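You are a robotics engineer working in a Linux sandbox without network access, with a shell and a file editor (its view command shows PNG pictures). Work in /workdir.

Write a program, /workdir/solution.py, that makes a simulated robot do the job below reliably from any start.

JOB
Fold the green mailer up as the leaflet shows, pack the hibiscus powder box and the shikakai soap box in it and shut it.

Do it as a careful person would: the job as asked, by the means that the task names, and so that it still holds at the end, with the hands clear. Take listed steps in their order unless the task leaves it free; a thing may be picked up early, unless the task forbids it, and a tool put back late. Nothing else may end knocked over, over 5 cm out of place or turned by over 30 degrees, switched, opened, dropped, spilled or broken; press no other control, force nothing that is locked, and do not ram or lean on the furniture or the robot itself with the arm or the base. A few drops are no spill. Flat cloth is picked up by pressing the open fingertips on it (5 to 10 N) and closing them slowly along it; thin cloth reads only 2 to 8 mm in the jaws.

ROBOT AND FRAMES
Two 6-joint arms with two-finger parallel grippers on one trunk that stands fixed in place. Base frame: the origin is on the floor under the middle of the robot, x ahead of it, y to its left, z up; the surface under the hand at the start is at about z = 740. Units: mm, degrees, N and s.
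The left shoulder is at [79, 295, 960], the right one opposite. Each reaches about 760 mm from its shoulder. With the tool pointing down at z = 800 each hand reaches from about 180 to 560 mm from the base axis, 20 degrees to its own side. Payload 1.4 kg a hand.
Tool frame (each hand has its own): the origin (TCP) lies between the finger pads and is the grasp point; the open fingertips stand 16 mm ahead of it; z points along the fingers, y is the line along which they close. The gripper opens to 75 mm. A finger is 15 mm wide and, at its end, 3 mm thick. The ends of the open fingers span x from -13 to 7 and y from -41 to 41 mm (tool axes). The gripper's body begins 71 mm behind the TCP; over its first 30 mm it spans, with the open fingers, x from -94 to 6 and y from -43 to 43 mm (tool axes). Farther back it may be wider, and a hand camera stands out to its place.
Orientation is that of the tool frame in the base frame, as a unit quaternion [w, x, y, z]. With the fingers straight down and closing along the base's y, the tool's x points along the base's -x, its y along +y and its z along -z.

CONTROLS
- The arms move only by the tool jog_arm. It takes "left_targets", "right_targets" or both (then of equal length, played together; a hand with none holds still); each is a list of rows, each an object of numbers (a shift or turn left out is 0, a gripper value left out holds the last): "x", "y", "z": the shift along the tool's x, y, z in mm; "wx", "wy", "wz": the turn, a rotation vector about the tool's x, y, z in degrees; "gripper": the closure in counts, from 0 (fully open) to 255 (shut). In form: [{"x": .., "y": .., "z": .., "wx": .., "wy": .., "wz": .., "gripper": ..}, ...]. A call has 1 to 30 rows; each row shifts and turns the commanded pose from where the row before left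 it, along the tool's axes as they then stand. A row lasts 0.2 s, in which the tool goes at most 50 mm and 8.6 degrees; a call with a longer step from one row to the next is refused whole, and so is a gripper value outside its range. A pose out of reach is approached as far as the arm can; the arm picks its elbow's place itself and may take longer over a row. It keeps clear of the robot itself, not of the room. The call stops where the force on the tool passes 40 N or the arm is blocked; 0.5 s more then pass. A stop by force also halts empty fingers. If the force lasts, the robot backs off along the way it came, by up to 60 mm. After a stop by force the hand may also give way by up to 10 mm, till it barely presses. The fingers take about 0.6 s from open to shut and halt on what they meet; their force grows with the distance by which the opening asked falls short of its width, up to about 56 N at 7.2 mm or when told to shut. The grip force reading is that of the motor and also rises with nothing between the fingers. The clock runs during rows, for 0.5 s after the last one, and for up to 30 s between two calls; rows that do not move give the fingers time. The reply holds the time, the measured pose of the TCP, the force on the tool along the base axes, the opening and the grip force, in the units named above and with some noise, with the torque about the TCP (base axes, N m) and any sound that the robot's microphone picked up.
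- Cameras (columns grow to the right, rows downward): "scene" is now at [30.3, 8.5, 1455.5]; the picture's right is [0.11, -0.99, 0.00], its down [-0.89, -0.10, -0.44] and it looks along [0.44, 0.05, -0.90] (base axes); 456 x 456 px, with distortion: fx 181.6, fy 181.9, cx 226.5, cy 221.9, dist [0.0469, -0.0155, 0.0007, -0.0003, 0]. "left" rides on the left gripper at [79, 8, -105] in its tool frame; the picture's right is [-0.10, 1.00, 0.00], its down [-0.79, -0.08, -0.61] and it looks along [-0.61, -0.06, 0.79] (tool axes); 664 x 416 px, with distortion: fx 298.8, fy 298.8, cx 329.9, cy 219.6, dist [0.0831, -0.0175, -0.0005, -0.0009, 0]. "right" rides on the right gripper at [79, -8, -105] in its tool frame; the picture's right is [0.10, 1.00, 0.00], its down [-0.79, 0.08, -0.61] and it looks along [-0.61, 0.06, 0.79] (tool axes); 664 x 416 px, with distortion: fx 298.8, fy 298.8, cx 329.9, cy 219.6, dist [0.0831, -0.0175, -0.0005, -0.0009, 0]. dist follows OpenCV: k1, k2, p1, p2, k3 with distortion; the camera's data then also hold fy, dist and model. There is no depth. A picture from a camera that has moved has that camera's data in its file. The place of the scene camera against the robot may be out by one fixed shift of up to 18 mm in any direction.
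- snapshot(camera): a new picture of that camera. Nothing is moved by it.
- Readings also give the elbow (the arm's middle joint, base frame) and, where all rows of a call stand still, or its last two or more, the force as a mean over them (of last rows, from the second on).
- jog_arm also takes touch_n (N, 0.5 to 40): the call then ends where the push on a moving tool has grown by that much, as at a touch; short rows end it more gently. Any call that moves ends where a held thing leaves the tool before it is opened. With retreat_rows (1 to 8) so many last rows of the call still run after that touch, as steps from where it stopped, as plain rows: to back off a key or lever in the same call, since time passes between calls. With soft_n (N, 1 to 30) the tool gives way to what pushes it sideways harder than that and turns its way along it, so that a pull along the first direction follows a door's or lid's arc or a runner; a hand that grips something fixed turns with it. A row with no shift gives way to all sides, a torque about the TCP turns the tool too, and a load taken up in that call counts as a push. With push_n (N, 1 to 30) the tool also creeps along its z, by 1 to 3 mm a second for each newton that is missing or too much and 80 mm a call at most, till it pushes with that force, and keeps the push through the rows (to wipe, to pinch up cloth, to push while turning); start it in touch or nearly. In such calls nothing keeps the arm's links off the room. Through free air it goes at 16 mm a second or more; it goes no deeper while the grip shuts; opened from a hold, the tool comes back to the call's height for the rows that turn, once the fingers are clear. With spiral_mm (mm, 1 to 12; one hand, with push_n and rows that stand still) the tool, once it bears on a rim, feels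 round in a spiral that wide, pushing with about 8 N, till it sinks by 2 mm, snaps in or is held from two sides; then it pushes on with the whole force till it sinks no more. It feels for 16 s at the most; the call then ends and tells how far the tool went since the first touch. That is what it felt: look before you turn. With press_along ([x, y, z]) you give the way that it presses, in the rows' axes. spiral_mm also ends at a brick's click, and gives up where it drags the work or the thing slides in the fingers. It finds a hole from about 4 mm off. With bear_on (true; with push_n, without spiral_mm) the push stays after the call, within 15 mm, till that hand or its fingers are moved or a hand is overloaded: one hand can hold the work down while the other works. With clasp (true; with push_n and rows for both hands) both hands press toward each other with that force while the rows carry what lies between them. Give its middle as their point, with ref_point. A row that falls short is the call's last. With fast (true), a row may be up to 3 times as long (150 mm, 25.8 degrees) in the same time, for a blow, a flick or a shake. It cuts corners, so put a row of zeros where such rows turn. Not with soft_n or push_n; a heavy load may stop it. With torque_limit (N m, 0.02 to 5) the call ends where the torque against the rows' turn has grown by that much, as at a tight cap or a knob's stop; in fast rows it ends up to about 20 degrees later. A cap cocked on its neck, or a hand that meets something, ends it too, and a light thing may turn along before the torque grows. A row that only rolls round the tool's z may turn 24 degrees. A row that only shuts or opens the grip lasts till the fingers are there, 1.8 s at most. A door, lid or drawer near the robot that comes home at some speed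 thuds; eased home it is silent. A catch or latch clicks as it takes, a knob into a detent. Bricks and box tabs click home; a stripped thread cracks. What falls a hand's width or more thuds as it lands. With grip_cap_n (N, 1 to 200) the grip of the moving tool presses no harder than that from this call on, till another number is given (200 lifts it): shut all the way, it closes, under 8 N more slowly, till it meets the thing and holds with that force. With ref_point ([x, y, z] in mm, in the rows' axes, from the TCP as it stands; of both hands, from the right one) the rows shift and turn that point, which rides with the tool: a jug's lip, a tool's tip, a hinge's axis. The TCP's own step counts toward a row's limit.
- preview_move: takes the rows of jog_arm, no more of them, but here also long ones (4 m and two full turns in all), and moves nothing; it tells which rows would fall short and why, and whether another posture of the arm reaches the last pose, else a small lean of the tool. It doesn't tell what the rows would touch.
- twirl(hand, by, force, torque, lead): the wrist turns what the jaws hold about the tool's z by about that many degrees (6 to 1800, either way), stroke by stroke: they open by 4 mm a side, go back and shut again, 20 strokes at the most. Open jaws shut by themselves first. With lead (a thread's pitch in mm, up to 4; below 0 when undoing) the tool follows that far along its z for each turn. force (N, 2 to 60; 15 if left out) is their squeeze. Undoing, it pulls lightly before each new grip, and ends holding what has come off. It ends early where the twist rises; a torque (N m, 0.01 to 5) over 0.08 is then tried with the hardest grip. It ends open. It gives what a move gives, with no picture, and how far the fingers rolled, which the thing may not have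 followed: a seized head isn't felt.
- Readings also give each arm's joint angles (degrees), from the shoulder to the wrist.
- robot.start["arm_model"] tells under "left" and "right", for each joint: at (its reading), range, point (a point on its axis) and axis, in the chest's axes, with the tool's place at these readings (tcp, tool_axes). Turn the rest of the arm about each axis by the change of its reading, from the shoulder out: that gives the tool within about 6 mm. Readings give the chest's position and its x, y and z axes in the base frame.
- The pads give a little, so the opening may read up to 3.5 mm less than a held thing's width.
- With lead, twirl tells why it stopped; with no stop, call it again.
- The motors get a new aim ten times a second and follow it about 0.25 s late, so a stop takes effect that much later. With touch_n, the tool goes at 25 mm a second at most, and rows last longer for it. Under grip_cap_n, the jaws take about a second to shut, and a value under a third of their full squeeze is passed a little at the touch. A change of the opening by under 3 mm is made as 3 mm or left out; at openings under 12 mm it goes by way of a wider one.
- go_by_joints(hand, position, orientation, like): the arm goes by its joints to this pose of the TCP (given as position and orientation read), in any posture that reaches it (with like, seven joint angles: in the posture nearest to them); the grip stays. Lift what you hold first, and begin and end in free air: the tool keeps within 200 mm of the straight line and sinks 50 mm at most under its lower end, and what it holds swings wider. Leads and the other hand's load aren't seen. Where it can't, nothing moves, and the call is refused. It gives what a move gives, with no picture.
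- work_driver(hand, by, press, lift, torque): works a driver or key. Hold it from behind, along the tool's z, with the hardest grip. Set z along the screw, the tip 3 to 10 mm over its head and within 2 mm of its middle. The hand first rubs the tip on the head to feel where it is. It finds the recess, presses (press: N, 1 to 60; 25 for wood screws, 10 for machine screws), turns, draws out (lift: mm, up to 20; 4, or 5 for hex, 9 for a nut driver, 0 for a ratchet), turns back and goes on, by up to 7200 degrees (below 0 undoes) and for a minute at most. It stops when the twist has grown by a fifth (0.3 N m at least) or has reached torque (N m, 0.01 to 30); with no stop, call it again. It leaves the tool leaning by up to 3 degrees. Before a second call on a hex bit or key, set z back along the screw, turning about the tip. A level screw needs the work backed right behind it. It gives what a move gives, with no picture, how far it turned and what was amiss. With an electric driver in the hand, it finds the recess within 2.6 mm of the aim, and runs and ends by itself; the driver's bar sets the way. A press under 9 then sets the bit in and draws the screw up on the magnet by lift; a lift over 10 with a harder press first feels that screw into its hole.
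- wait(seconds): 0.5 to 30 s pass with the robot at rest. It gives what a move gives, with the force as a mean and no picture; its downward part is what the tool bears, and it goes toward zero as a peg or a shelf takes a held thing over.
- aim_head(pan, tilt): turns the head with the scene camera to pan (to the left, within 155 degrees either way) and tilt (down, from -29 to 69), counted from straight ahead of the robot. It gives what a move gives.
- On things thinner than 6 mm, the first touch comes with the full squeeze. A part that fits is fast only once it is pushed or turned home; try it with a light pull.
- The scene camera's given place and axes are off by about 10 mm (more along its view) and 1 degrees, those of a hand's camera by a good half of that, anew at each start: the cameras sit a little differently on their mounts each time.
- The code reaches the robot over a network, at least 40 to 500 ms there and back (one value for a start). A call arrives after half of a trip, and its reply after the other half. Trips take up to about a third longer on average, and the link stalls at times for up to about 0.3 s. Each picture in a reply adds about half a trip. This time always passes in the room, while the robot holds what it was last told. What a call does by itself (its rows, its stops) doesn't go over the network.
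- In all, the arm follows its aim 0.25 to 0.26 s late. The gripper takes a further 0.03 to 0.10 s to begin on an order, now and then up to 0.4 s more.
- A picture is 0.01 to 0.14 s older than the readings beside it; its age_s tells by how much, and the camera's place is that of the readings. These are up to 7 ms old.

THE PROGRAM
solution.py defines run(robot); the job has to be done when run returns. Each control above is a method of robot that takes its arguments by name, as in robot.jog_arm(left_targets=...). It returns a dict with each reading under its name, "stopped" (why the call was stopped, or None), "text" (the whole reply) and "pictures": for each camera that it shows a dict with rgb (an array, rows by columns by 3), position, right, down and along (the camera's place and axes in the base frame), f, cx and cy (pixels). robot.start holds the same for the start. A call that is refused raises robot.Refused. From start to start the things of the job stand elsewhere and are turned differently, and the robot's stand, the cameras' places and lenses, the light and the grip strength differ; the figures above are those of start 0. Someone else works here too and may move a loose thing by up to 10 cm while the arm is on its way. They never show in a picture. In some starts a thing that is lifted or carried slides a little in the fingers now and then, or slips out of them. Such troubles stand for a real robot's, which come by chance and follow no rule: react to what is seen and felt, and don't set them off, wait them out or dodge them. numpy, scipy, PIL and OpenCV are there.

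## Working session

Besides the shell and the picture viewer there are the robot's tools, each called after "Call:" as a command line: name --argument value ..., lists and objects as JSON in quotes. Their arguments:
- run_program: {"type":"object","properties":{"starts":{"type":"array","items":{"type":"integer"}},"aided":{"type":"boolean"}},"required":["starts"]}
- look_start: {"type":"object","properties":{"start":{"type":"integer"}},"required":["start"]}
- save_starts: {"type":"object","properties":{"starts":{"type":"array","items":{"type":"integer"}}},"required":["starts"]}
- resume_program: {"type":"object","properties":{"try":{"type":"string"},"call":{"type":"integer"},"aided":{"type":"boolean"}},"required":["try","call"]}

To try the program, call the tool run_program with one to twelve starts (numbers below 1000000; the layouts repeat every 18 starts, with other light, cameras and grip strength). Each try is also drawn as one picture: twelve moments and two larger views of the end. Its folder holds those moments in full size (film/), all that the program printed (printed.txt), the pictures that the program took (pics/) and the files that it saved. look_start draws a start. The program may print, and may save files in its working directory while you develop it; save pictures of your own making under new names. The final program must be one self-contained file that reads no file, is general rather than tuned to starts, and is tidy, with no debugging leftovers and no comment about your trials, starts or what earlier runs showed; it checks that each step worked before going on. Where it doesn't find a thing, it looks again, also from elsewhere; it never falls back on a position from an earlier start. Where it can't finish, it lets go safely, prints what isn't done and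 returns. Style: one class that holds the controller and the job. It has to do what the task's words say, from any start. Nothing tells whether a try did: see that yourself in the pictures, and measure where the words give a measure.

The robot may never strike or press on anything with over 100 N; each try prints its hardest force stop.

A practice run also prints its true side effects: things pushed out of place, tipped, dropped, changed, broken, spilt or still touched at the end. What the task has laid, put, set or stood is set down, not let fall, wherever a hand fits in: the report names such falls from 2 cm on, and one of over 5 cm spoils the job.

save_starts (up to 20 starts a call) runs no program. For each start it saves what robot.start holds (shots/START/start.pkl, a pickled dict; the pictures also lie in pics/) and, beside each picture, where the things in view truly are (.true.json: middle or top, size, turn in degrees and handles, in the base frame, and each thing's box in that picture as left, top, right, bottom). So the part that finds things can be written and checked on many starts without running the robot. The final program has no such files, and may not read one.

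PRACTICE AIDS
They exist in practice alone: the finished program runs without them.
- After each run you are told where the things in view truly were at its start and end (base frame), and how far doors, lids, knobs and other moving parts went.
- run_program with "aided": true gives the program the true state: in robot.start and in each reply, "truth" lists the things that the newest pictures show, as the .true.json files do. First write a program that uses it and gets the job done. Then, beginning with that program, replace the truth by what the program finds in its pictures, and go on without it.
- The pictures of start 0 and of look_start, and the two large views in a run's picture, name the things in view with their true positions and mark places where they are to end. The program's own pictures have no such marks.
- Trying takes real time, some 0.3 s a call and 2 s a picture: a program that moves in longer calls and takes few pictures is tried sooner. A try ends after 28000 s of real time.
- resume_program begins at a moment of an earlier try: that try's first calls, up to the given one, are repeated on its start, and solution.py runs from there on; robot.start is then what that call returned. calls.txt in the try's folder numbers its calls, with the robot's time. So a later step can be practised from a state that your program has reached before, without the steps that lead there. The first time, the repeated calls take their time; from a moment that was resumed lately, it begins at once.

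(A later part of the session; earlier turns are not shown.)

```bash
cd /workdir && cat src/c_control.py
```

```text
# ---------------------------------------------------------------------------------- control

# A waypoint in the mailer's frame: the tool's point (tool frame) is to be at place and to put force
# and torque (N mm) on what it touches; opening sets the jaws; folds is how the card then stands.
Way = namedtuple('Way', 'place tool force point opening torque folds',
                 defaults=(np.zeros(3), TIP, None, np.zeros(3), {}))
# The same without the mirror, as a rehearsal notes it; without a tcp the hand goes to rest.
Moment = namedtuple('Moment', 'hand tcp tool place force torque opening angles', defaults=[None] * 7)
Variant = namedtuple('Variant', 'flip worker action box', defaults=[None])
Stage = namedtuple('Stage', 'title done folds variants')

REST = np.array([5, -24, 110, 78, 90, 0.0])                # joint angles of an arm that is drawn in
TALLEST_THING = TABLE + 280
WALL_FITTINGS = 22                                        # frames and sills may stand out of a wall so far
POSE_STEP = np.array([20, 20, 7.5])
POSES = np.mgrid[220:641:20, -360:281:20, -180:180:7.5].transpose(1, 2, 3, 0)
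AMPLE, HOPELESS = 14.0, -6.0                              # leeway, in degrees or in steps of 2 mm
GRABS = np.array([(194, 0), (-194, 0), (105, 186), (-105, 186), (0, 257), (0, 30),
                  (116, 88), (-116, 88), (116, -88), (-116, -88)], float)
PAD_CENTRE = np.array([0, 0, 10.0])
PACKING_LEAN, BOX_LEANS = 31, (0, 16, 31, 45, -16)
LID_HINGE = np.array([0, 57, 64.4])
NOWHERE = np.full(MAP_POINTS.shape[:2], -100.0)          # an empty zone
EAR_IN, STANDING, TUCKED = 81, 80, 66                     # degrees of an ear, a side and the lid
ATTEMPTS = 8
SIDE_SHAPES = [(90, 82, 98)] + [(outer, top, inner) for outer in range(4, 70, 8)
                                for top, inner in ((0, 12), (15, 25), (28, 48), (39, 70), (50, 65))]


class Setback(Exception):
    """A step did not go as it should."""


def at_poses(field, poses):
    """Interpolates a field that is given on POSES."""
    index = (poses - POSES[0, 0, 0]) / POSE_STEP
    index[..., :2] = np.clip(index[..., :2], 0, np.array(field.shape[:2]) - 1)
    return map_coordinates(field, np.moveaxis(index, -1, 0), order=1, mode='grid-wrap')


def pose_gap(poses, other):
    """How far poses are from another one; a degree counts as 2.5 mm."""
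    return np.hypot(norm((poses - other)[..., :2]), 2.5 * wrap((poses - other)[..., 2]))


def nearness(poses, others):
    return sum(np.exp(-np.square(pose_gap(poses, other) / 35)) for other in others)


def intrusion(zone, name, poses):
    """How far a box at each pose reaches into a zone."""
    outline = np.array([(x, y, 0) for x, y in product((-0.5, 0, 0.5), repeat=2)]) * BOXES[name]
    return on_map(zone, placed(outline, poses)).max(-1)


def dragged(poses, grabs, pulls):
    """Where the flat blank gets to when a fingertip on it at grabs is drawn by pulls (base frame)."""
    def rotated(yaw, v):
        c, s = cos_sin(yaw)
        return np.stack([c * v[..., 0] - s * v[..., 1], s * v[..., 0] + c * v[..., 1]], -1)

    yaw, lever = poses[..., 2], grabs - [0, 65]
    for _ in range(5):
        arm = rotated(yaw, lever)
        moment = arm[..., 0] * pulls[..., 1] - arm[..., 1] * pulls[..., 0]
        yaw = yaw + np.degrees(0.138 * moment / (17000 + norm(lever)**2))
    finger = poses[..., :2] + rotated(poses[..., 2], grabs)
    return np.concatenate([finger + 0.9 * pulls - rotated(yaw, grabs), yaw[..., None]], -1), finger


def blend(a, b, share):
    return a @ from_vector(share * to_vector(a.T @ b))


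def heading(direction):
    return np.degrees(np.arctan2(direction[1], direction[0]))


def leaning(lean, toward=0):
    """Fingers down, but pointing lean degrees toward a heading; the camera trails."""
    return spin(Z, toward) @ spin(Y, -lean) @ DOWN


def along_side(angle, lean):
    """Fingers pointing inward along a side wall that stands at an angle, leaning toward the lid."""
    return spin(Y, 90 - angle) @ leaning(lean, 90)


def low_corner(tool, y=0):
    """The lower corner of a fingertip that is y from the middle, in the tool frame."""
    return TIP + [-5.5 * np.sign(round(tool[2, 0], 2)), y, 0]


def astride(name, angles, at, azimuth, tilt=0, off=0, **more):
    """Fingers on either face of a panel, come in from an azimuth of the flat blank."""
    out = spin(Z, azimuth) @ X
    across = np.cross(out, Z)
    tool = panel_frames(angles)[name][0] @ spin(across, tilt) @ pointing(-out, across)
    return Way(on_card(name, angles, *at, off), tool, folds=angles, **more)


def side_angles(outer, top, inner):
    return {'outerR': outer, 'topR': top, 'innerR': inner}


def sided(action, flip):
    """An action on one side of the mailer, done by the hand of that side."""
    return Variant(flip, 'right' if flip > 0 else 'left', action)


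class MailerJob:
    """Drives the robot through the job.

    Steps are written for the mailer's right side, with one hand as the worker and the other as its
    helper; flip = -1 mirrors them. While script is a list they are only rehearsed into it.
    """

    def __init__(self, robot):
        self.robot, self.reading = robot, robot.start
        self.random = np.random.default_rng(0)
        self.errors = {hand: ERROR_MEAN for hand in SIDE}
        self.aim = {hand: self.measured(hand) for hand in SIDE}
        self.bias = {hand: np.zeros(3) for hand in SIDE}
        self.jaws = {hand: FULL_OPENING for hand in SIDE}
        self.goal = {}
        self.holding = set()
        self.loose_grip = False                           # the jaws only wedge the card, so they may seem empty
        self.load = {hand: None for hand in SIDE}
        self.clicks = 0
        self.flip, self.worker, self.script = 1, 'right', None
        self.pose, self.angles = None, {name: 0.0 for name in FOLDS}
        self.moving, self.clicked = (), set()
        self.boxes, self.packed, self.stuck = {}, set(), set()
        self.failed_at, self.snags = [], []               # poses of the mailer where a stage or a pull failed
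        self.room, self.scene_camera, self.wood, self.later_zones = None, None, {}, {}

    # ------------------------------------------------------------------------ readings, frames

    def call(self, control, **arguments):
        try:
            self.reading = getattr(self.robot, control)(**arguments)
        except self.robot.Refused as refusal:
            raise Setback(f'{control} was refused: {refusal}') from None
        self.clicks += sum(line.count('click') for line in self.reading['text'].splitlines()
                           if line.startswith('heard'))
        short = max((float(amount) for amounts in re.findall(r'short by ([\d.]+) mm and ([\d.]+)', self.reading['text'])
                     for amount in amounts), default=0)
        if self.reading['stopped'] or short > 5:
            self.aim.update({hand: self.measured(hand) for hand in SIDE
                             if self.reading['stopped'] or hand + '_targets' in arguments})
            raise Setback(self.reading['stopped'] or 'a move fell short')

    def measured(self, hand):
        w, x, y, z = self.reading[hand + '_orientation']
        return np.array(self.reading[hand + '_position'], float), Rotation.from_quat([x, y, z, w]).as_matrix()

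    def joints(self, hand):
        return inverse(hand, *self.measured(hand))[0]

    def opening(self, hand, rehearsed):
        return self.reading[hand + '_opening'] if self.script is None else rehearsed

    def require(self, condition, trouble):
        if self.script is None and not condition:
            raise Setback(trouble)

    @property
    def helper(self):
        return OTHER[self.worker]

    def mirrored(self, angles):
        """Folds as the steps see them, and back."""
        swap = {'R': 'L', 'L': 'R'} if self.flip < 0 else {}
        return {name[:-1] + swap.get(name[-1], name[-1]): angle for name, angle in angles.items()}

    def fold(self, name):
        return self.mirrored(self.angles)[name]

    def expect(self, folds):
        self.angles = {**self.angles, **self.mirrored(folds)}

    def moment(self, hand, way):
        across = np.array([self.flip, 1, 1])
        return Moment(hand, (way.place - way.tool @ way.point) * across,
                      way.tool * across[:, None] * [1, self.flip, 1], way.place * across,
                      way.force * across, way.torque * across * self.flip, self.jaws[hand], self.angles)

    def from_base(self, place, tool):
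        """A place and an orientation of the base frame as the steps see them."""
        yaw, centre = on_table(self.pose)
        across = np.array([self.flip, 1, 1])
        return (place - centre) @ yaw * across, yaw.T @ tool * across[:, None] * [1, self.flip, 1]

    def reached(self, hand):
        """Where the working point of the hand's last waypoint really is."""
        if self.script is not None:
            return self.goal[hand].place
        tcp, tool = self.from_base(*true_pose(hand, self.errors[hand], self.joints(hand)))
        return tcp + tool @ self.goal[hand].point

    # --------------------------------------------------------------------------------- moving

    def postures(self, moment, poses):
        """Joint readings for a moment, their margin, and the command that also gives its force.

        The joints are springs, so a force is a deflection.
        """
        yaw, centre = on_table(poses)
        q, margin = readings_for(moment.hand, self.errors[moment.hand], centre + yaw @ moment.tcp,
                                 yaw @ moment.tool)
        chain = forward(moment.hand, q)
        load = joint_torques(chain, chain.tcp + yaw @ (moment.place - moment.tcp), yaw @ moment.force,
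                             yaw @ moment.torque)
        return q, margin, q + np.degrees(load / STIFFNESS)

    def joints_for(self, hand, way):
        _, margin, command = self.postures(self.moment(hand, way), self.pose)
        self.require(margin > HOPELESS, 'a pose is out of reach')
        return np.clip(command, LIMITS[:, 0] + 1, LIMITS[:, 1] - 1)

    def note(self, hand, way):
        self.goal[hand] = way
        self.expect(way.folds)
        if way.opening is not None:
            self.jaws[hand] = float(np.clip(way.opening, 0, FULL_OPENING))
            if way.opening > 12:
                self.holding.discard(hand)
        if self.script is not None:
            self.script.append(self.moment(hand, way))

    def play(self, hand, rows, cap=None):
        """Sends rows of (TCP, orientation, opening or None), given as the readings would be."""
        options, targets, aims, sources = {} if cap is None else {'grip_cap_n': cap}, [], [self.aim[hand]], []
        for source, (tcp, tool, opening) in enumerate(rows):
            shift, turn = tcp - aims[-1][0], to_vector(aims[-1][1].T @ tool)
            count = int(max(norm(shift) / 48, norm(turn) / 8.4)) + 1
            for _ in range(count):
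                last_tcp, last_tool = aims[-1]
                step = np.r_[shift @ last_tool, turn] / count
                targets.append(dict(zip(('x', 'y', 'z', 'wx', 'wy', 'wz'), step.tolist())))
                if opening is not None:
                    targets[-1]['gripper'] = round(255 * (1 - opening / FULL_OPENING))
                aims.append((last_tcp + shift / count, last_tool @ from_vector(turn / count)))
                sources.append(source)
        for first in range(0, len(targets), 30):
            try:
                self.call('jog_arm', **{hand + '_targets': targets[first:first + 30]}, **options)
            except Setback as setback:
                lost = re.search(r'row (\d+).*held thing', str(setback))
                if not (lost and self.loose_grip):
                    raise
                return self.play(hand, rows[sources[first + int(lost[1]) - 1]:], cap)
            self.aim[hand] = aims[min(first + 30, len(targets))]

    def rows_to(self, hand, start, way, step, turn):
        chain = forward(hand, self.joints_for(hand, way))
        shift = chain.tcp + self.bias[hand] - start[0]
        count = max(1, int(np.ceil(max(norm(shift) / step, norm(to_vector(start[1].T @ chain.tool)) / turn))))
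        opening = None if way.opening is None else self.jaws[hand]
        return [(start[0] + shift * share, blend(start[1], chain.tool, share), opening)
                for share in np.arange(1, count + 1) / count]

    def move(self, hand, *ways, step=30, turn=8, cap=None):
        """Straight through waypoints, at most step (mm) and turn (degrees) a row."""
        rows = []
        for way in ways:
            self.note(hand, way)
            if self.script is None:
                rows += self.rows_to(hand, rows[-1] if rows else self.aim[hand], way, step, turn)
        self.play(hand, rows, cap)

    def grip(self, hand, opening, rows=3, cap=200):
        self.move(hand, *[self.goal[hand]._replace(opening=opening)] * rows, cap=cap)

    def settle(self, hand, tolerance=0.8, tries=3):
        """In free air: takes out what friction and weight leave between command and hand."""
        for _ in range(tries):
            miss = self.goal[hand].place - self.reached(hand)
            if norm(miss) < tolerance:
                break
            self.require(norm(miss) < 35, 'the hand is held up by something')
            self.bias[hand] = self.bias[hand] + 0.9 * spin(Z, self.pose[2]) @ (miss * [self.flip, 1, 1])
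            self.move(hand, self.goal[hand])

    def dwell(self, seconds):
        if self.script is None:
            for left in range(seconds, 0, -30):
                self.call('wait', seconds=min(left, 30))

    def balls(self, hand, q, opening):
        tcp, tool = true_pose(hand, self.errors[hand], q)
        return arm_balls(forward(hand, q)._replace(tcp=tcp, tool=tool), opening)

    def room_gap(self, balls, radii):
        things = np.hypot(np.maximum(on_map(self.room.things, balls), 0), np.maximum(balls[..., 2] - TALLEST_THING, 0))
        walls = on_map(self.room.bounds, balls) - np.interp(balls[..., 2] - TABLE, [60, 140], [0, WALL_FITTINGS])
        return (np.minimum(things, walls) - radii).min(-1)

    def clearance(self, hand, q, opening, without=()):
        """The room that an arm and its load have at joint readings q (one a row).

        without may name boxes, the 'mailer' and the 'table'.
        """
        balls, radii = self.balls(hand, q, opening), RADII
        if self.load[hand] is not None:
            tcp, tool = true_pose(hand, self.errors[hand], q)
            balls = np.concatenate([balls, tcp[:, None] + self.load[hand] @ np.swapaxes(tool, 1, 2)], 1)
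            radii = np.r_[RADII, np.full(len(self.load[hand]), 10)]
        solids = [(spin(Z, pose[2]), np.r_[pose[:2], TABLE + BOXES[name][2] / 2], BOXES[name] / 2)
                  for name, pose in self.boxes.items() if name not in {*without, *self.packed}]
        if 'mailer' not in without:
            solids += panel_cuboids(placed_frames(self.pose, self.angles))
        other = self.balls(OTHER[hand], self.joints(OTHER[hand]), self.jaws[OTHER[hand]])
        gap = cuboid_gap(balls, solids + TRUNK)
        gap = np.minimum(gap, (cdist(balls.reshape(-1, 3), other) - RADII).min(1).reshape(gap.shape) - 15)
        if 'table' not in without:
            gap = np.minimum(gap, balls[..., 2] - TABLE)
        return np.minimum((gap - radii).min(1), self.room_gap(balls, radii))

    def detours(self, hand, ends):
        """Postures to fly by: the ends drawn back, raised and set upright, and some high ones."""
        tcps, tools = [], []
        for q in ends:
            chain = forward(hand, q)
            upright = np.degrees(np.arccos(np.clip(-chain.tool[2, 2], -1, 1))) * unit(np.cross(chain.tool[:, 2], -Z))
            inward = unit((ARM_BASE[hand] - chain.tcp) * [1, 1, 0])
            for back, up, near, share in ((45, 0, 0, 0), (100, 0, 0, 0), (0, 50, 0, 0), (0, 120, 0, 0),
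                                          (40, 70, 0, 0.3), (0, 130, 50, 0.5), (0, 60, 70, 0),
                                          (0, 200, 30, 0.5), (0, 200, 110, 0.8)):
                tcps.append(chain.tcp - back * chain.tool[:, 2] + up * Z + near * inward)
                tools.append(from_vector(share * upright) @ chain.tool)
        q, margin = inverse(hand, np.array(tcps), np.array(tools))
        spread = self.random.uniform([-20, -10, 70, 20, 60, -100], [60, 45, 130, 80, 120, 100], (24, 6))
        return np.r_[q[margin > 2], spread, [REST]]

    def route(self, hand, start, end, opening):
        """Joint readings along a path that keeps clear of everything, and the room at each."""
        nodes = np.r_[[start, end], self.detours(hand, (start, end))]
        gaps = self.clearance(hand, nodes, opening)
        keep = (gaps > min(15, *gaps[:2]) - 1) | (np.arange(len(nodes)) < 2)
        nodes, gaps = nodes[keep], gaps[keep]
        balls = self.balls(hand, nodes, opening)[:, ::3]
        length = np.maximum(norm(balls[:, None] - balls).max(-1), 2 * abs(nodes[:, None] - nodes).max(-1))
        cost, legs = length + 40, {}
        while True:
            before, path = dijkstra(cost, indices=0, return_predecessors=True)[1], [1]
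            while path[0] != 0:
                path.insert(0, before[path[0]])
            unseen = [leg for leg in zip(path, path[1:]) if leg not in legs]
            if not unseen:
                break
            for a, b in unseen:
                q = np.linspace(nodes[a], nodes[b], int(length[a, b] / 14) + 2)[1:]
                gap = self.clearance(hand, q, opening)
                away = norm(self.balls(hand, q, opening)[:, None, ::3] - balls[:2]).max(-1)
                wanted = np.minimum(32, (gaps[:2] - 3 + 0.25 * away).min(1))
                legs[a, b] = q, gap
                cost[a, b] += np.sum(np.square(np.maximum(wanted - gap, 0)) + 500 * (gap < min(3, *gaps[:2]) - 3))
        legs = [legs[leg] for leg in zip(path, path[1:])]
        least = min(3, *gaps[:2]) - 6 - 2 * min(len(self.failed_at), 3)
        self.require(min(gap.min() for _, gap in legs) > least, 'there is no free way for the arm')
        return legs

    def travel(self, hand, end, opening=None):
        """Flies to a posture, the slower the less room there is."""
        other = OTHER[hand]
        between = cdist(self.balls(hand, end, FULL_OPENING), self.balls(other, self.joints(other), FULL_OPENING))
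        if other not in self.holding and (between - RADII - RADII[:, None]).min() < 40:
            self.rest(other)
        start = inverse(hand, *self.aim[hand])[0]
        width = max(self.reading[hand + '_opening'], opening or 0)
        rows, last = [], self.aim[hand]
        for postures, gaps in self.route(hand, start, end, width):
            fine = np.linspace(start, postures[-1], 4 * len(postures) + 1)[1:]
            chain, start = forward(hand, fine), postures[-1]
            for i, (tcp, tool, gap) in enumerate(zip(chain.tcp, chain.tool, np.repeat(gaps, 4))):
                pace = np.clip(gap / 50, 0.4, 1)
                if i == len(fine) - 1 or norm(tcp - last[0]) > 40 * pace or norm(to_vector(last[1].T @ tool)) > 6.3 * pace + 0.4:
                    rows.append((tcp, tool, None))
                    last = tcp, tool
            if gaps[-1] < 60:
                rows.append(rows[-1])
        if opening is not None:
            rows[len(rows) // 3] = rows[len(rows) // 3][:2] + (opening,)
            self.jaws[hand] = opening
        self.bias[hand] = np.zeros(3)
        self.play(hand, rows, cap=200 if self.load[hand] is None else None)

    def fly(self, hand, way):
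        self.note(hand, way)
        if self.script is None:
            self.travel(hand, self.joints_for(hand, way), None if way.opening is None else self.jaws[hand])

    def rest(self, *hands):
        for hand in hands:
            if self.script is not None:
                self.script.append(Moment(hand))
            elif abs(inverse(hand, *self.aim[hand])[0] - REST).max() > 1:
                self.travel(hand, REST, 0)

    def approach(self, hand, hover, *near):
        """Flies to hover, makes sure that the mailer is still there, and comes to rest nearer by."""
        self.fly(hand, hover)
        if self.script is None and not self.holding:
            self.require(not self.mailer_moved(), 'the mailer was moved')
        if near:
            self.move(hand, *near)
            self.settle(hand)

    def lift_off(self, hand, height):
        place, tool = self.reached(hand), self.goal[hand].tool
        self.move(hand, Way(place + 5 * Z, tool), Way(place + height * Z, tool))
        self.holding.discard(hand)

    def pinch(self, hand, way, cap=200):
        self.move(hand, way._replace(opening=0), way, way, way, step=6, cap=cap)
        self.holding.add(hand)
        self.check_card(hand)

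    def check_card(self, hand):
        self.require(1.0 < self.opening(hand, CARD) < 12, 'the card is not in the jaws')

    def withdraw(self, hand):
        """Lets go of whatever the hand has and draws it out, along its fingers if it can."""
        q = self.joints(hand)
        self.holding.discard(hand)
        tcp, tool = self.measured(hand)
        opening = self.reading[hand + '_opening']
        if self.load[hand] is None and (self.drawn_in(hand) or self.clearance(hand, q[None], opening)[0] > 15):
            return
        self.load[hand] = None
        self.jaws[hand] = min(max(opening + 12, 30), FULL_OPENING) if opening > 1 else 0
        rows = [(self.aim[hand][0] + (tcp - self.aim[hand][0]) * share, blend(self.aim[hand][1], tool, share), None)
                for share in (0.25, 0.5, 0.75, 1)] + [(tcp, tool, self.jaws[hand])] * 3
        directions = unit([-tool[:, 2], Z * 0.4 - tool[:, 2], Z - tool[:, 2], Z])
        postures, margin = inverse(hand, tcp + 60 * directions, np.array([tool] * 4))
        merit = np.minimum(self.clearance(hand, postures, self.jaws[hand]), 25) + 5 * np.minimum(margin, 0)
        direction = directions[np.argmax(merit - 3 * np.arange(4))]
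        self.play(hand, rows + [(tcp + direction * d, tool, None) for d in range(10, 61, 10)], cap=200)

    def recover(self):
        """Brings both hands clear and gives the arms a known command again."""
        self.loose_grip = False
        for action in (self.withdraw, self.rest, self.anchor):
            for hand in sorted(SIDE, key=lambda hand: hand in self.holding):
                for _ in range(3):
                    try:
                        action(hand)
                        break
                    except Setback:
                        continue

    def drawn_in(self, hand):
        return abs(self.joints(hand) - REST).max() < 20

    def anchor(self, hand):
        if self.drawn_in(hand):
            chain = forward(hand, REST)
            self.call('go_by_joints', hand=hand, position=chain.tcp.tolist(),
                      orientation=np.roll(Rotation.from_matrix(chain.tool).as_quat(), 1).tolist())
            self.aim[hand] = chain.tcp, chain.tool
```

```bash
cd /workdir && cat src/e_placing.py
```

```text
    # ------------------------------------------------------------------- where to work from

    def rehearse(self, variant, angles=None):
        """The moments that an action would pass, thinned out, and the folds that it would leave."""
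        state = dict(vars(self))
        self.goal, self.jaws, self.holding, self.clicked = dict(self.goal), dict(self.jaws), set(), set()
        self.flip, self.worker, self.angles, self.script = *variant[:2], angles or self.angles, []
        variant.action()
        moments, angles = self.script, self.angles
        vars(self).update(state)
        script, last = [], {}
        for moment in moments:
            before = last.get(moment.hand)
            if (before is None or before.tcp is None or moment.tcp is None or norm(moment.tcp - before.tcp) > 15
                    or abs(moment.tool - before.tool).max() > 0.1 or norm(moment.force - before.force) > 5):
                script.append(moment)
                last[moment.hand] = moment
        return script, angles

    def card_leeway(self, angles, poses):
        """How far the mailer stays from what stands about and from tipping off the table."""
        points = placed(card_samples(angles), poses)
        gap = np.min([on_map(self.room.things, points), cuboid_gap(points, TRUNK[:1]),
                      norm(points[..., :2]) - PEDESTAL], (0, -1))
        weight = placed(face_points(angles).mean(0)[None], poses)[..., 0, :]
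        return np.minimum(gap + 5, on_map(self.room.support, weight) - 50) / 2

    def leeway(self, script, poses, rigid=ARM_BALLS):
        """What a script has to spare with the mailer at each pose; rigid balls must miss the card."""
        moves = [moment for moment in script if moment.tcp is not None]
        (yaw, centre), alive = on_table(poses), np.arange(len(poses))
        for moment in moves[::5] + moves[2::5]:
            alive = alive[inverse(moment.hand, centre[alive] + yaw[alive] @ moment.tcp,
                                  yaw[alive] @ moment.tool)[1] > HOPELESS]
        spare, arms = np.full(len(poses), HOPELESS), {}
        spare[alive] = AMPLE
        for moment in script:
            if moment.tcp is None:
                arms.pop(moment.hand, None)
                continue
            q, margin, command = self.postures(moment, poses[alive])
            turn, origin = yaw[alive], centre[alive]
            chain = forward(moment.hand, q)._replace(tcp=origin + turn @ moment.tcp, tool=turn @ moment.tool)
            balls = arms[moment.hand] = arm_balls(chain, moment.opening)
            own, card = (balls[:, :rigid] - origin[:, None]) @ turn, panel_cuboids(panel_frames(moment.angles))
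            gaps = [self.room_gap(balls, RADII) - 5, (cuboid_gap(balls, TRUNK) - RADII).min(1) - 3,
                    (np.minimum(cuboid_gap(own, card), own[..., 2]) - RADII[:rigid]).min(1) + 4]
            if len(arms) == 2:
                gaps += [arm_gap(arms[hand], arms[OTHER[hand]]) - 8 for hand in SIDE]
            if moment.place[2] < 13 or moment.force[2] < -8:
                gaps.append(on_map(self.room.support, origin + turn @ moment.place) - 10)
            least = np.min([spare[alive], margin, joint_margin(command) + 5, *np.array(gaps) / 2], 0)
            spare[alive], keep = np.maximum(least, HOPELESS), least > HOPELESS
            alive, arms = alive[keep], {hand: balls[keep] for hand, balls in arms.items()}
        return spare

    def discomfort(self, script, poses):
        """The cost of doing a script with the mailer at each pose."""
        spare = self.leeway(script, poses.reshape(-1, 3)).reshape(poses.shape[:-1])
        alive = spare > HOPELESS
        for moment in [moment for moment in script if moment.tcp is not None][::12]:
            spare[alive] = np.minimum(spare[alive], self.card_leeway(moment.angles, poses[alive]))
        return np.where(spare > HOPELESS, 40 * (AMPLE - spare) + 60 * np.maximum(3 - spare, 0), 1e4)

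    def tolls(self, staying):
        """The cost of taking the mailer one step through each of POSES; staying names boxes that are not to move."""
        toll = 4 + 15 * np.maximum(6 - self.card_leeway(self.angles, POSES), 0) + 30 * nearness(POSES, self.snags)
        card, (yaw, centre) = depth_inside(discs(card_samples(self.angles), 20)), on_table(POSES)
        for name in set(self.boxes) - self.packed:
            corners = (box_corners(name, self.boxes[name]) - centre[..., None, :]) @ yaw
            toll += (120 if name in staying else 6) * (on_map(card, corners).max(-1) > -5)
        toll[[0, -1]] = toll[:, [0, -1]] = 1e3
        return toll

    def course(self, cost, toll):
        """The cost still to come from each of POSES, and the cheapest chain of poses from here.

        As the mailer is not placed exactly, it ends where the poses round about are cheap too.
        """
        steps = np.mgrid[-1:2, -1:2, -1:2].transpose(1, 2, 3, 0)
        about = uniform_filter(np.minimum(cost, 1000), 3, mode='wrap')
        to_come = cost = cost + 0.3 * (about - about.min())
        for _ in range(70):
            to_come = np.minimum(cost, grey_erosion(to_come, structure=-3 * norm(steps), mode='wrap') + toll)
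        cell = np.int32(np.round((self.pose - POSES[0, 0, 0]) / POSE_STEP))
        cells = [np.r_[np.clip(cell[:2], 1, np.array(cost.shape[:2]) - 2), cell[2]]]
        while len(cells) < 80:
            here, around = tuple(cells[-1] % cost.shape), cells[-1] + steps.reshape(-1, 3)
            if to_come[here] >= cost[here]:
                break
            cells.append(around[np.argmin(to_come[tuple((around % cost.shape).T)] + 3 * norm(steps).ravel())])
        return to_come, np.array([self.pose, *POSES[0, 0, 0] + np.array(cells)[1:] * POSE_STEP])

    def zone(self, script, pose, path=()):
        """Map of the distance into where the card or the hands' low parts pass at a box's height."""
        points = [placed(card_samples(self.angles), step) for step in path]
        moves = [moment for moment in script if moment.tcp is not None]
        points += [placed(card_samples(moment.angles), pose) for moment in moves[::12]]
        radii = [np.full(len(part), 14) for part in points]
        for moment in moves:
            points.append(self.balls(moment.hand, self.postures(moment, pose)[0], moment.opening))
            radii.append(RADII + 8)
        points, radii = np.concatenate(points), np.concatenate(radii)
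        low = points[:, 2] - radii < TABLE + 28
        return depth_inside(cv2.morphologyEx(np.uint8(discs(points[low], radii[low])), cv2.MORPH_CLOSE, np.ones((9, 9))) > 0)

    def crowding(self, script, poses, discomfort):
        """The cost of boxes lying where a script needs room, with the mailer at each pose."""
        sample = poses.reshape(-1, 3)[np.argmin(discomfort)]
        zone, cost = self.zone(script, sample), 0
        for name in set(self.boxes) - self.packed:
            turn = sample[2] - poses[..., 2]
            seen = turned(spin(Z, turn), self.boxes[name] - poses * [1, 1, 0]) + sample * [1, 1, 0] + turn[..., None] * Z
            cost += (500 if name in self.stuck else 50) * np.clip(intrusion(zone, name, seen) / 25 + 0.4, 0, 1)
        return cost

    def foresee(self, stages):
        """Notes where the stages will probably need room, so that boxes are put out of their way."""
        angles, pose, poses = self.angles, self.pose, POSES[::2, ::2, ::2].reshape(-1, 3)
        for stage in stages:
            scripts, ends = zip(*(self.rehearse(variant, angles) for variant in stage.variants))
            cost = np.array([self.discomfort(script, poses) for script in scripts]) + 0.3 * pose_gap(poses, pose)
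            variant, best = np.unravel_index(np.argmin(cost), cost.shape)
            angles, pose = ends[variant], poses[best]
            self.later_zones[stage.title] = self.zone(scripts[variant], pose)

    def prepare(self, stage):
        """Moves the mailer, and boxes that are in the way, till a stage can be done; says how."""
        self.spot_boxes(self.view('scene'))
        for name in sorted(set(BOXES) - self.packed - set(self.boxes)):
            self.locate_box(name)
        scripts = [self.rehearse(variant)[0] for variant in stage.variants]
        fields, movable, self.stuck = None, self.angles['lid'] < 45, set()

        def discomforts(poses):
            return [self.discomfort(script, poses) + 120 * nearness(poses, self.failed_at) for script in scripts]

        def costs(poses, discomforts):
            return [discomfort + self.crowding(script, poses, discomfort)
                    + (self.blocking(variant.box, [variant.worker], poses) if variant.box else 0)
                    for script, variant, discomfort in zip(scripts, stage.variants, discomforts)]

        for attempt in range(20):
            here = np.ravel(costs(self.pose[None], discomforts(self.pose[None])))
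            slack, path = 160 + 15 * attempt, [self.pose]
            if movable and min(here) > slack:
                fields, toll = fields or discomforts(POSES), self.tolls(self.stuck)
                there = costs(POSES, fields)
                to_come, path = self.course(np.min(there, 0), toll)
            if len(path) == 1 or min(here) < at_poses(to_come, path[:1])[0] + slack:
                self.require(min(here) < 1e4, 'there is no room to work')
                if not self.clear_boxes(self.zone(scripts[np.argmin(here)], self.pose)):
                    return stage.variants[np.argmin(here)]
                continue
            best = np.argmin([at_poses(field, path[-1:])[0] for field in there])
            if self.clear_boxes(self.zone(scripts[best], path[-1], path)):
                continue
            if self.angles['front'] > 60 and self.carry(path):
                self.look()
            else:
                movable = self.drag(to_come, toll)
        raise Setback('the mailer could not be brought into place')

    # ------------------------------------------------------------------------ moving the mailer

    def front_grip(self, x, tool, height, angle=89, force=0, opening=None):
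        """Fingers on either face of the standing front wall."""
        return Way(on_card('front', {'front': angle}, x, -56.5 - height + CARD / 2), spin(X, 90 - angle) @ tool,
                   -force * Z, opening=opening)

    def take_front(self, hand, x, tool):
        grip = partial(self.front_grip, x, tool, angle=self.angles['front'])
        self.approach(hand, grip(110, opening=32), grip(76))
        self.move(hand, grip(36), step=10)
        self.pinch(hand, self.front_grip(x, tool, 36)._replace(folds={'front': 89}))

    def let_go(self, hand):
        way = self.goal[hand]._replace(force=0 * Z, folds={})
        self.move(hand, way, way, way._replace(opening=30), way, way, way._replace(place=way.place + 78 * Z), step=20)

    def carry(self, path):
        """Slides the mailer along as much of a path as one grip on its front wall allows."""
        self.flip, options = 1, []
        for hand in SIDE:
            for toward, lean, x in product((0, 180), (0, 20, 38, -20), (28, -28)):
                tool = leaning(lean, toward)
                reach, hold = ([self.moment(hand, self.front_grip(x, tool, height))] for height in (110, 36))
                spare = np.minimum.accumulate(np.minimum(self.leeway(reach, path, BULKY_BALLS),
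                                                         self.leeway(hold, path, BULKY_BALLS)))
                steps = np.sum(spare > 2)
                options.append((steps + 0.2 * spare[steps - 1] - 0.01 * abs(lean), steps, hand, x, tool))
        _, steps, hand, x, tool = max(options, key=lambda option: option[0])
        if steps < 2:
            return False
        self.rest(OTHER[hand])
        self.take_front(hand, x, tool)
        way, rows = self.front_grip(x, tool, 38), []
        for self.pose in np.r_[path[:1], (path[:steps - 2] + path[1:steps - 1] + path[2:steps]) / 3, [path[steps - 1]]]:
            rows += self.rows_to(hand, rows[-1] if rows else self.aim[hand], way, 14, 3.5)
        self.play(hand, rows)
        self.check_card(hand)
        self.let_go(hand)
        return True

    def plan_drag(self, to_come, toll):
        """The fingertip's pulls on the flat card, best first, each judged with the best one after it."""
        pulls = np.concatenate([length * np.stack(cos_sin(np.arange(0, 360, 22.5)), 1)
                                for length in (20, 45, 80, 130, 200)])
        folded = norm(np.array([on_card(list(PANELS)[panel_at(grab)], self.angles, *grab) for grab in GRABS])
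                      - np.c_[GRABS, 0 * GRABS[:, 0]]) > 8
        grabs, pulls = np.repeat(GRABS[~folded], len(pulls), 0), np.tile(pulls, (np.sum(~folded), 1))

        def pulled(poses):
            ends, start = dragged(poses, grabs, pulls)
            tips = np.array([start, start + pulls])
            reach = np.min([norm(tips - base[:2]).max(0) for base in ARM_BASE.values()], 0)
            able = (reach < 540) & np.all((tips[..., 0] > 250) & (on_map(self.room.support, tips) > 25), 0)
            fare = (at_poses(toll, ends) + at_poses(toll, (poses + ends) / 2)) * norm(pulls) / 80
            return ends, np.where(able, 12 + fare, np.inf)

        ends, fare = pulled(self.pose[None])
        able = np.nonzero(np.isfinite(fare))[0]
        further, second_fare = pulled(ends[able, None])
        stopping, going_on = at_poses(to_come, ends[able]), (at_poses(to_come, further) + second_fare).min(1)
        order = able[np.argsort(fare[able] + np.minimum(stopping, going_on) + 0.3 * stopping)]
        return zip(grabs[order], pulls[order], ends[order])

    def finger_pull(self, start, pull, height, swerves=(0,)):
        """A hand and its lean for drawing a fingertip from start (base frame), and the ways of it."""
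        self.flip, options = 1, []
        for hand, lean, swerve, roll in product(SIDE, (0, 18, 36, 55), swerves, (0, 70, -70)):
            tool = leaning(lean, heading(start + pull / 2 - ARM_BASE[hand][:2]) + swerve) @ spin(Z, roll)
            ways = [Way(*self.from_base(np.r_[at, TABLE + height + up], tool), opening=0)
                    for at, up in ((start, 55), (start, 0), (start + pull, 0), (start + pull, 55))]
            spare = self.leeway([self.moment(hand, way) for way in ways], self.pose[None], BULKY_BALLS)[0]
            options.append((spare - 0.06 * lean - 0.01 * (abs(roll) + abs(swerve)), hand, ways))
        merit, hand, ways = max(options, key=lambda option: option[0])
        return (hand, ways) if merit > 1 - min(len(self.failed_at), 3) else None

    def pull(self, hand, ways, force):
        hover, start, end, _ = ways
        self.approach(hand, hover, start._replace(place=start.place + 9 * Z))
        self.move(hand, start._replace(place=start.place - 6 * Z), start._replace(force=-force * Z), step=10)
        self.move(hand, end._replace(force=force * (0.55 * unit(end.place - start.place) - Z)), step=14)
        self.lift_off(hand, 55)
        self.rest(*SIDE)

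    def drag(self, to_come, toll):
        """Draws the flat mailer some way with a fingertip, and says whether that can be done."""
        for grab, pull, end in islice(self.plan_drag(to_come, toll), 40):
            plan = self.finger_pull(placed(np.r_[grab, 0][None], self.pose)[0, :2], pull, CARD / 2)
            if plan:
                if not self.clear_boxes(self.zone([], end, np.linspace(self.pose, end, 8))):
                    self.pull(*plan, 6)
                    start, self.pose = self.pose, (self.pose + 3 * end) / 4
                    self.glance()
                    if pose_gap(self.pose, start) < 0.2 * pose_gap(end, start):
                        self.snags.append((start + end) / 2)
                return True
        return False

    # ------------------------------------------------------------------------- moving the boxes

    def box_way(self, pose, lean, height, opening=None):
        """Fingers across a box at a pose of the base frame."""
        return Way(*self.from_base(np.r_[pose[:2], TABLE + height], leaning(lean, pose[2])), point=PAD_CENTRE,
                   opening=opening)

    def box_postures(self, hand, poses, lean):
        """Joint readings, and their margins, on a box at each pose and above it."""
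        tools = leaning(lean, poses[:, 2])
        return [readings_for(hand, self.errors[hand], on_table(poses)[1] + height * Z - tools @ PAD_CENTRE, tools)
                for height in (11, 75)]

    def box_leeway(self, hand, name, poses, lean, without=()):
        """What the hand has to spare on a box at each pose; with without=None, only within its reach."""
        spare = np.full(len(poses), AMPLE)
        for q, margin in self.box_postures(hand, poses, lean):
            spare = np.minimum(spare, margin)
            if without is not None:
                spare = np.minimum(spare, self.clearance(hand, q, FULL_OPENING, (name, 'table', *without)) / 2 + 3)
        return spare

    def box_grips(self, name, hands, leans, without=()):
        """The ways to take a box, best first: hand, lean and the box's pose as that grip has it."""
        poses = self.boxes[name] + [[0, 0, 0], [0, 0, 180]]
        grips = [(spare - 0.05 * abs(lean), hand, lean, pose) for hand, lean in product(hands, leans)
                 for spare, pose in zip(self.box_leeway(hand, name, poses, lean, without), poses)
                 if spare > 2.5 - min(len(self.failed_at), 3)]
        return [grip[1:] for grip in sorted(grips, key=lambda grip: -grip[0])]

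    def blocking(self, name, packers, poses):
        """The cost of the mailer's standing, at each pose, between the arms and a box.

        A box that no packer can take as it lies costs more, as it has to be moved first.
        """
        direct = self.box_grips(name, packers, [PACKING_LEAN], ['mailer'])
        place = self.boxes[name][:2]
        grips = direct or self.box_grips(name, SIDE, BOX_LEANS, ['mailer'])[:2] or [
            (hand, PACKING_LEAN, np.r_[place, heading(place - ARM_BASE[hand][:2])]) for hand in SIDE]
        (yaw, centre), card, gaps = on_table(poses), panel_cuboids(panel_frames(self.angles)), []
        for hand, lean, pose in grips:
            q = np.concatenate([q for q, _ in self.box_postures(hand, pose[None], lean)])
            balls = self.balls(hand, q, FULL_OPENING)[:, :BULKY_BALLS:2].reshape(-1, 3)
            gap = cuboid_gap((balls - centre[..., None, :]) @ yaw, card) - np.tile(RADII[:BULKY_BALLS:2], 2)
            gaps.append(gap.min(-1))
        return 12 * np.maximum(45 - np.max(gaps, 0), 0) + (0 if direct else 200)

    def slide_aside(self, cost):
        """Takes the mailer to where a cost is lower, round the boxes, and says whether it did."""
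        if self.angles['front'] < 60 or not self.carry(self.course(cost, self.tolls(BOXES))[1]):
            return False
        self.look()
        return True

    def has_box(self, hand, name):
        return abs(self.reading[hand + '_opening'] - BOXES[name][1] + 1) < 6

    def pick(self, hand, name, pose, lean):
        """Takes a box after a last look at it; gives the pose that it had."""
        self.fly(hand, self.box_way(pose, lean, 80, FULL_OPENING))
        found = find_box(self.view(hand), name, self.on_the_table)
        if found and found[1] < 2.5:
            change = found[0] - pose
            change[2] = wrap(2 * change[2]) / 2
            self.boxes[name], pose = found[0], pose + change
            self.require(norm(change) < 20, f'the {name} was moved')
        else:
            self.spot_boxes(self.view('scene'))
            self.require(norm(self.boxes[name][:2] - pose[:2]) < 15, f'the {name} was moved')
        at = partial(self.box_way, pose, lean)
        self.move(hand, at(36))
        self.settle(hand)
        self.move(hand, at(11), step=10)
        self.settle(hand, 5, 2)
        self.require(self.reached(hand)[2] < 18, f'the fingers came down on the {name}')
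        self.grip(hand, 0, rows=7, cap=18)
        self.require(self.has_box(hand, name), f'the {name} is not in the jaws')
        tool = leaning(lean, pose[2])
        self.load[hand] = (box_corners(name, pose) - on_table(pose)[1] - 11 * Z) @ tool + PAD_CENTRE
        del self.boxes[name]
        self.move(hand, at(60), step=15)
        return pose

    def set_down(self, hand, name, at, *slide):
        """Lowers a box from 35 mm and lets go; at gives the way for a height, slide what comes between."""
        self.move(hand, at(35), step=12)
        self.settle(hand, 1.5, 2)
        self.require(self.has_box(hand, name), f'the {name} slipped out')
        self.move(hand, at(8), *slide, step=6)
        self.move(hand, self.goal[hand]._replace(force=0 * Z, opening=BOXES[name][1] + 7),
                  *[self.goal[hand]._replace(force=0 * Z)] * 2, at(14), at(65), step=15)
        self.load[hand] = None

    def put(self, hand, name, pose, lean):
        at = partial(self.box_way, pose, lean)
        self.fly(hand, at(60))
        self.set_down(hand, name, at)
        self.boxes[name] = pose

    def transfer(self, name, grip, deliver):
        """Picks a box and delivers it; if that fails with the box in hand, it is put back."""
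        self.flip, (hand, lean, pose) = 1, grip
        pose = self.pick(hand, name, pose, lean)
        try:
            deliver()
        except Setback:
            if self.load[hand] is not None and self.has_box(hand, name):
                self.put(hand, name, pose, lean)
            raise
        self.rest(hand)

    def parking_places(self, name, zone):
        """Poses for a box outside a zone, and the cost of each."""
        spots = MAP_POINTS[::4, ::4].reshape(-1, 3)
        card = depth_inside(discs(self.card_points(), 14))
        free = (on_map(self.room.support, spots) > 55) & (on_map(self.room.things, spots) > 65) & (
            on_map(card, spots) < -65)
        for other in set(self.boxes) - self.packed - {name}:
            free &= norm(spots[:, :2] - self.boxes[other][:2]) > 115
        poses = np.array([(x, y, yaw) for x, y, _ in spots[free] for yaw in range(-180, 180, 20)])
        cost = 20 * np.maximum(intrusion(zone, name, poses) + 20, 0) + 0.05 * norm(poses[:, :2] - self.boxes[name][:2])
        for later in self.later_zones.values():
            cost += np.clip(intrusion(later, name, poses) + 45, 0, 40)
        return poses, cost

    def packing_cost(self, name, poses, packers, without):
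        """How hard it would be to take a box for packing from each pose."""
        spare = np.max([self.box_leeway(hand, name, poses + [0, 0, turn], PACKING_LEAN, without)
                        for hand in packers or SIDE for turn in (0, 180)], 0)
        return (40 if packers else 6) * np.clip(10 - spare, 0, 14)

    def park(self, name, zone, packers=()):
        """Puts a box out of a zone, where it can be taken for packing (by one of the packers).

        It counts as stuck if no place is much farther out of the zone.
        """
        self.locate_box(name)
        self.rest(*SIDE)
        poses, cost = self.parking_places(name, zone)
        rough_cost, options = cost + self.packing_cost(name, poses, packers, None), []
        for hand, lean, pose in self.box_grips(name, SIDE, BOX_LEANS)[:5]:
            order = np.argsort(rough_cost + 10 * (AMPLE - self.box_leeway(hand, name, poses, lean, None)))
            best = np.r_[order[:100], order[100:800:7]]
            spare = self.box_leeway(hand, name, poses[best], lean)
            total = cost[best] + 15 * (AMPLE - spare) + self.packing_cost(name, poses[best], packers,
                                                                          () if packers else ('mailer',))
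            total[spare < 7 - len(self.failed_at)] = np.inf
            options.append((total.min() + 10 * len(options), (hand, lean, pose), poses[best[np.argmin(total)]]))
        total, grip, target = min(options, key=lambda option: option[0], default=(np.inf, None, None))
        if np.isfinite(total):
            if packers or intrusion(zone, name, target) < intrusion(zone, name, self.boxes[name]) - 12:
                return self.transfer(name, grip, partial(self.put, grip[0], name, target, grip[1]))
        elif packers or not options:
            blocked = self.blocking(name, (), self.pose) > 300
            if blocked and self.slide_aside(self.blocking(name, (), POSES)) or self.draw_box(name):
                return
        self.require(not packers, f'the {name} cannot be reached')
        self.stuck.add(name)

    def draw_box(self, name):
        """Draws a box that cannot be gripped to where it can, with a fingertip on its top; says whether it did."""
        start = self.boxes[name]
        pulls = np.concatenate([length * np.stack([*cos_sin(np.arange(0, 360, 15)), np.zeros(24)], 1)
                                for length in (30, 60, 90, 130)])
        ends, passed = start + pulls, start + pulls * np.array([0.5, 1])[:, None, None]
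        others = [box_corners(other, pose) for other, pose in self.boxes.items() if other not in {name, *self.packed}]
        in_the_way = np.maximum(depth_inside(discs(np.concatenate([self.card_points(), *others]), 22)), -self.room.things)
        room = np.minimum(on_map(self.room.support, ends) - 45, -intrusion(in_the_way, name, passed).max(0))
        spare = np.max([self.box_leeway(hand, name, ends + [0, 0, turn], lean)
                        for hand, lean, turn in product(SIDE, BOX_LEANS, (0, 180))], 0)
        merit = np.minimum(spare, 10) + np.minimum(room, 0) - 0.02 * norm(pulls)
        for end in ends[np.argsort(-merit)[:12]]:
            plan = self.finger_pull(start[:2], (end - start)[:2], BOXES[name][2] - 1, (0, 30, -30))
            if plan:
                self.pull(*plan, 5)
                self.boxes[name] = end
                return True
        return False

    def clear_boxes(self, zone):
        """Parks a box that lies in a zone, or notes that it is stuck; says whether there was one."""
        for name in sorted(set(self.boxes) - self.packed - self.stuck):
            if intrusion(zone, name, self.boxes[name]) > -4:
                self.park(name, zone)
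                return True
        return False
```

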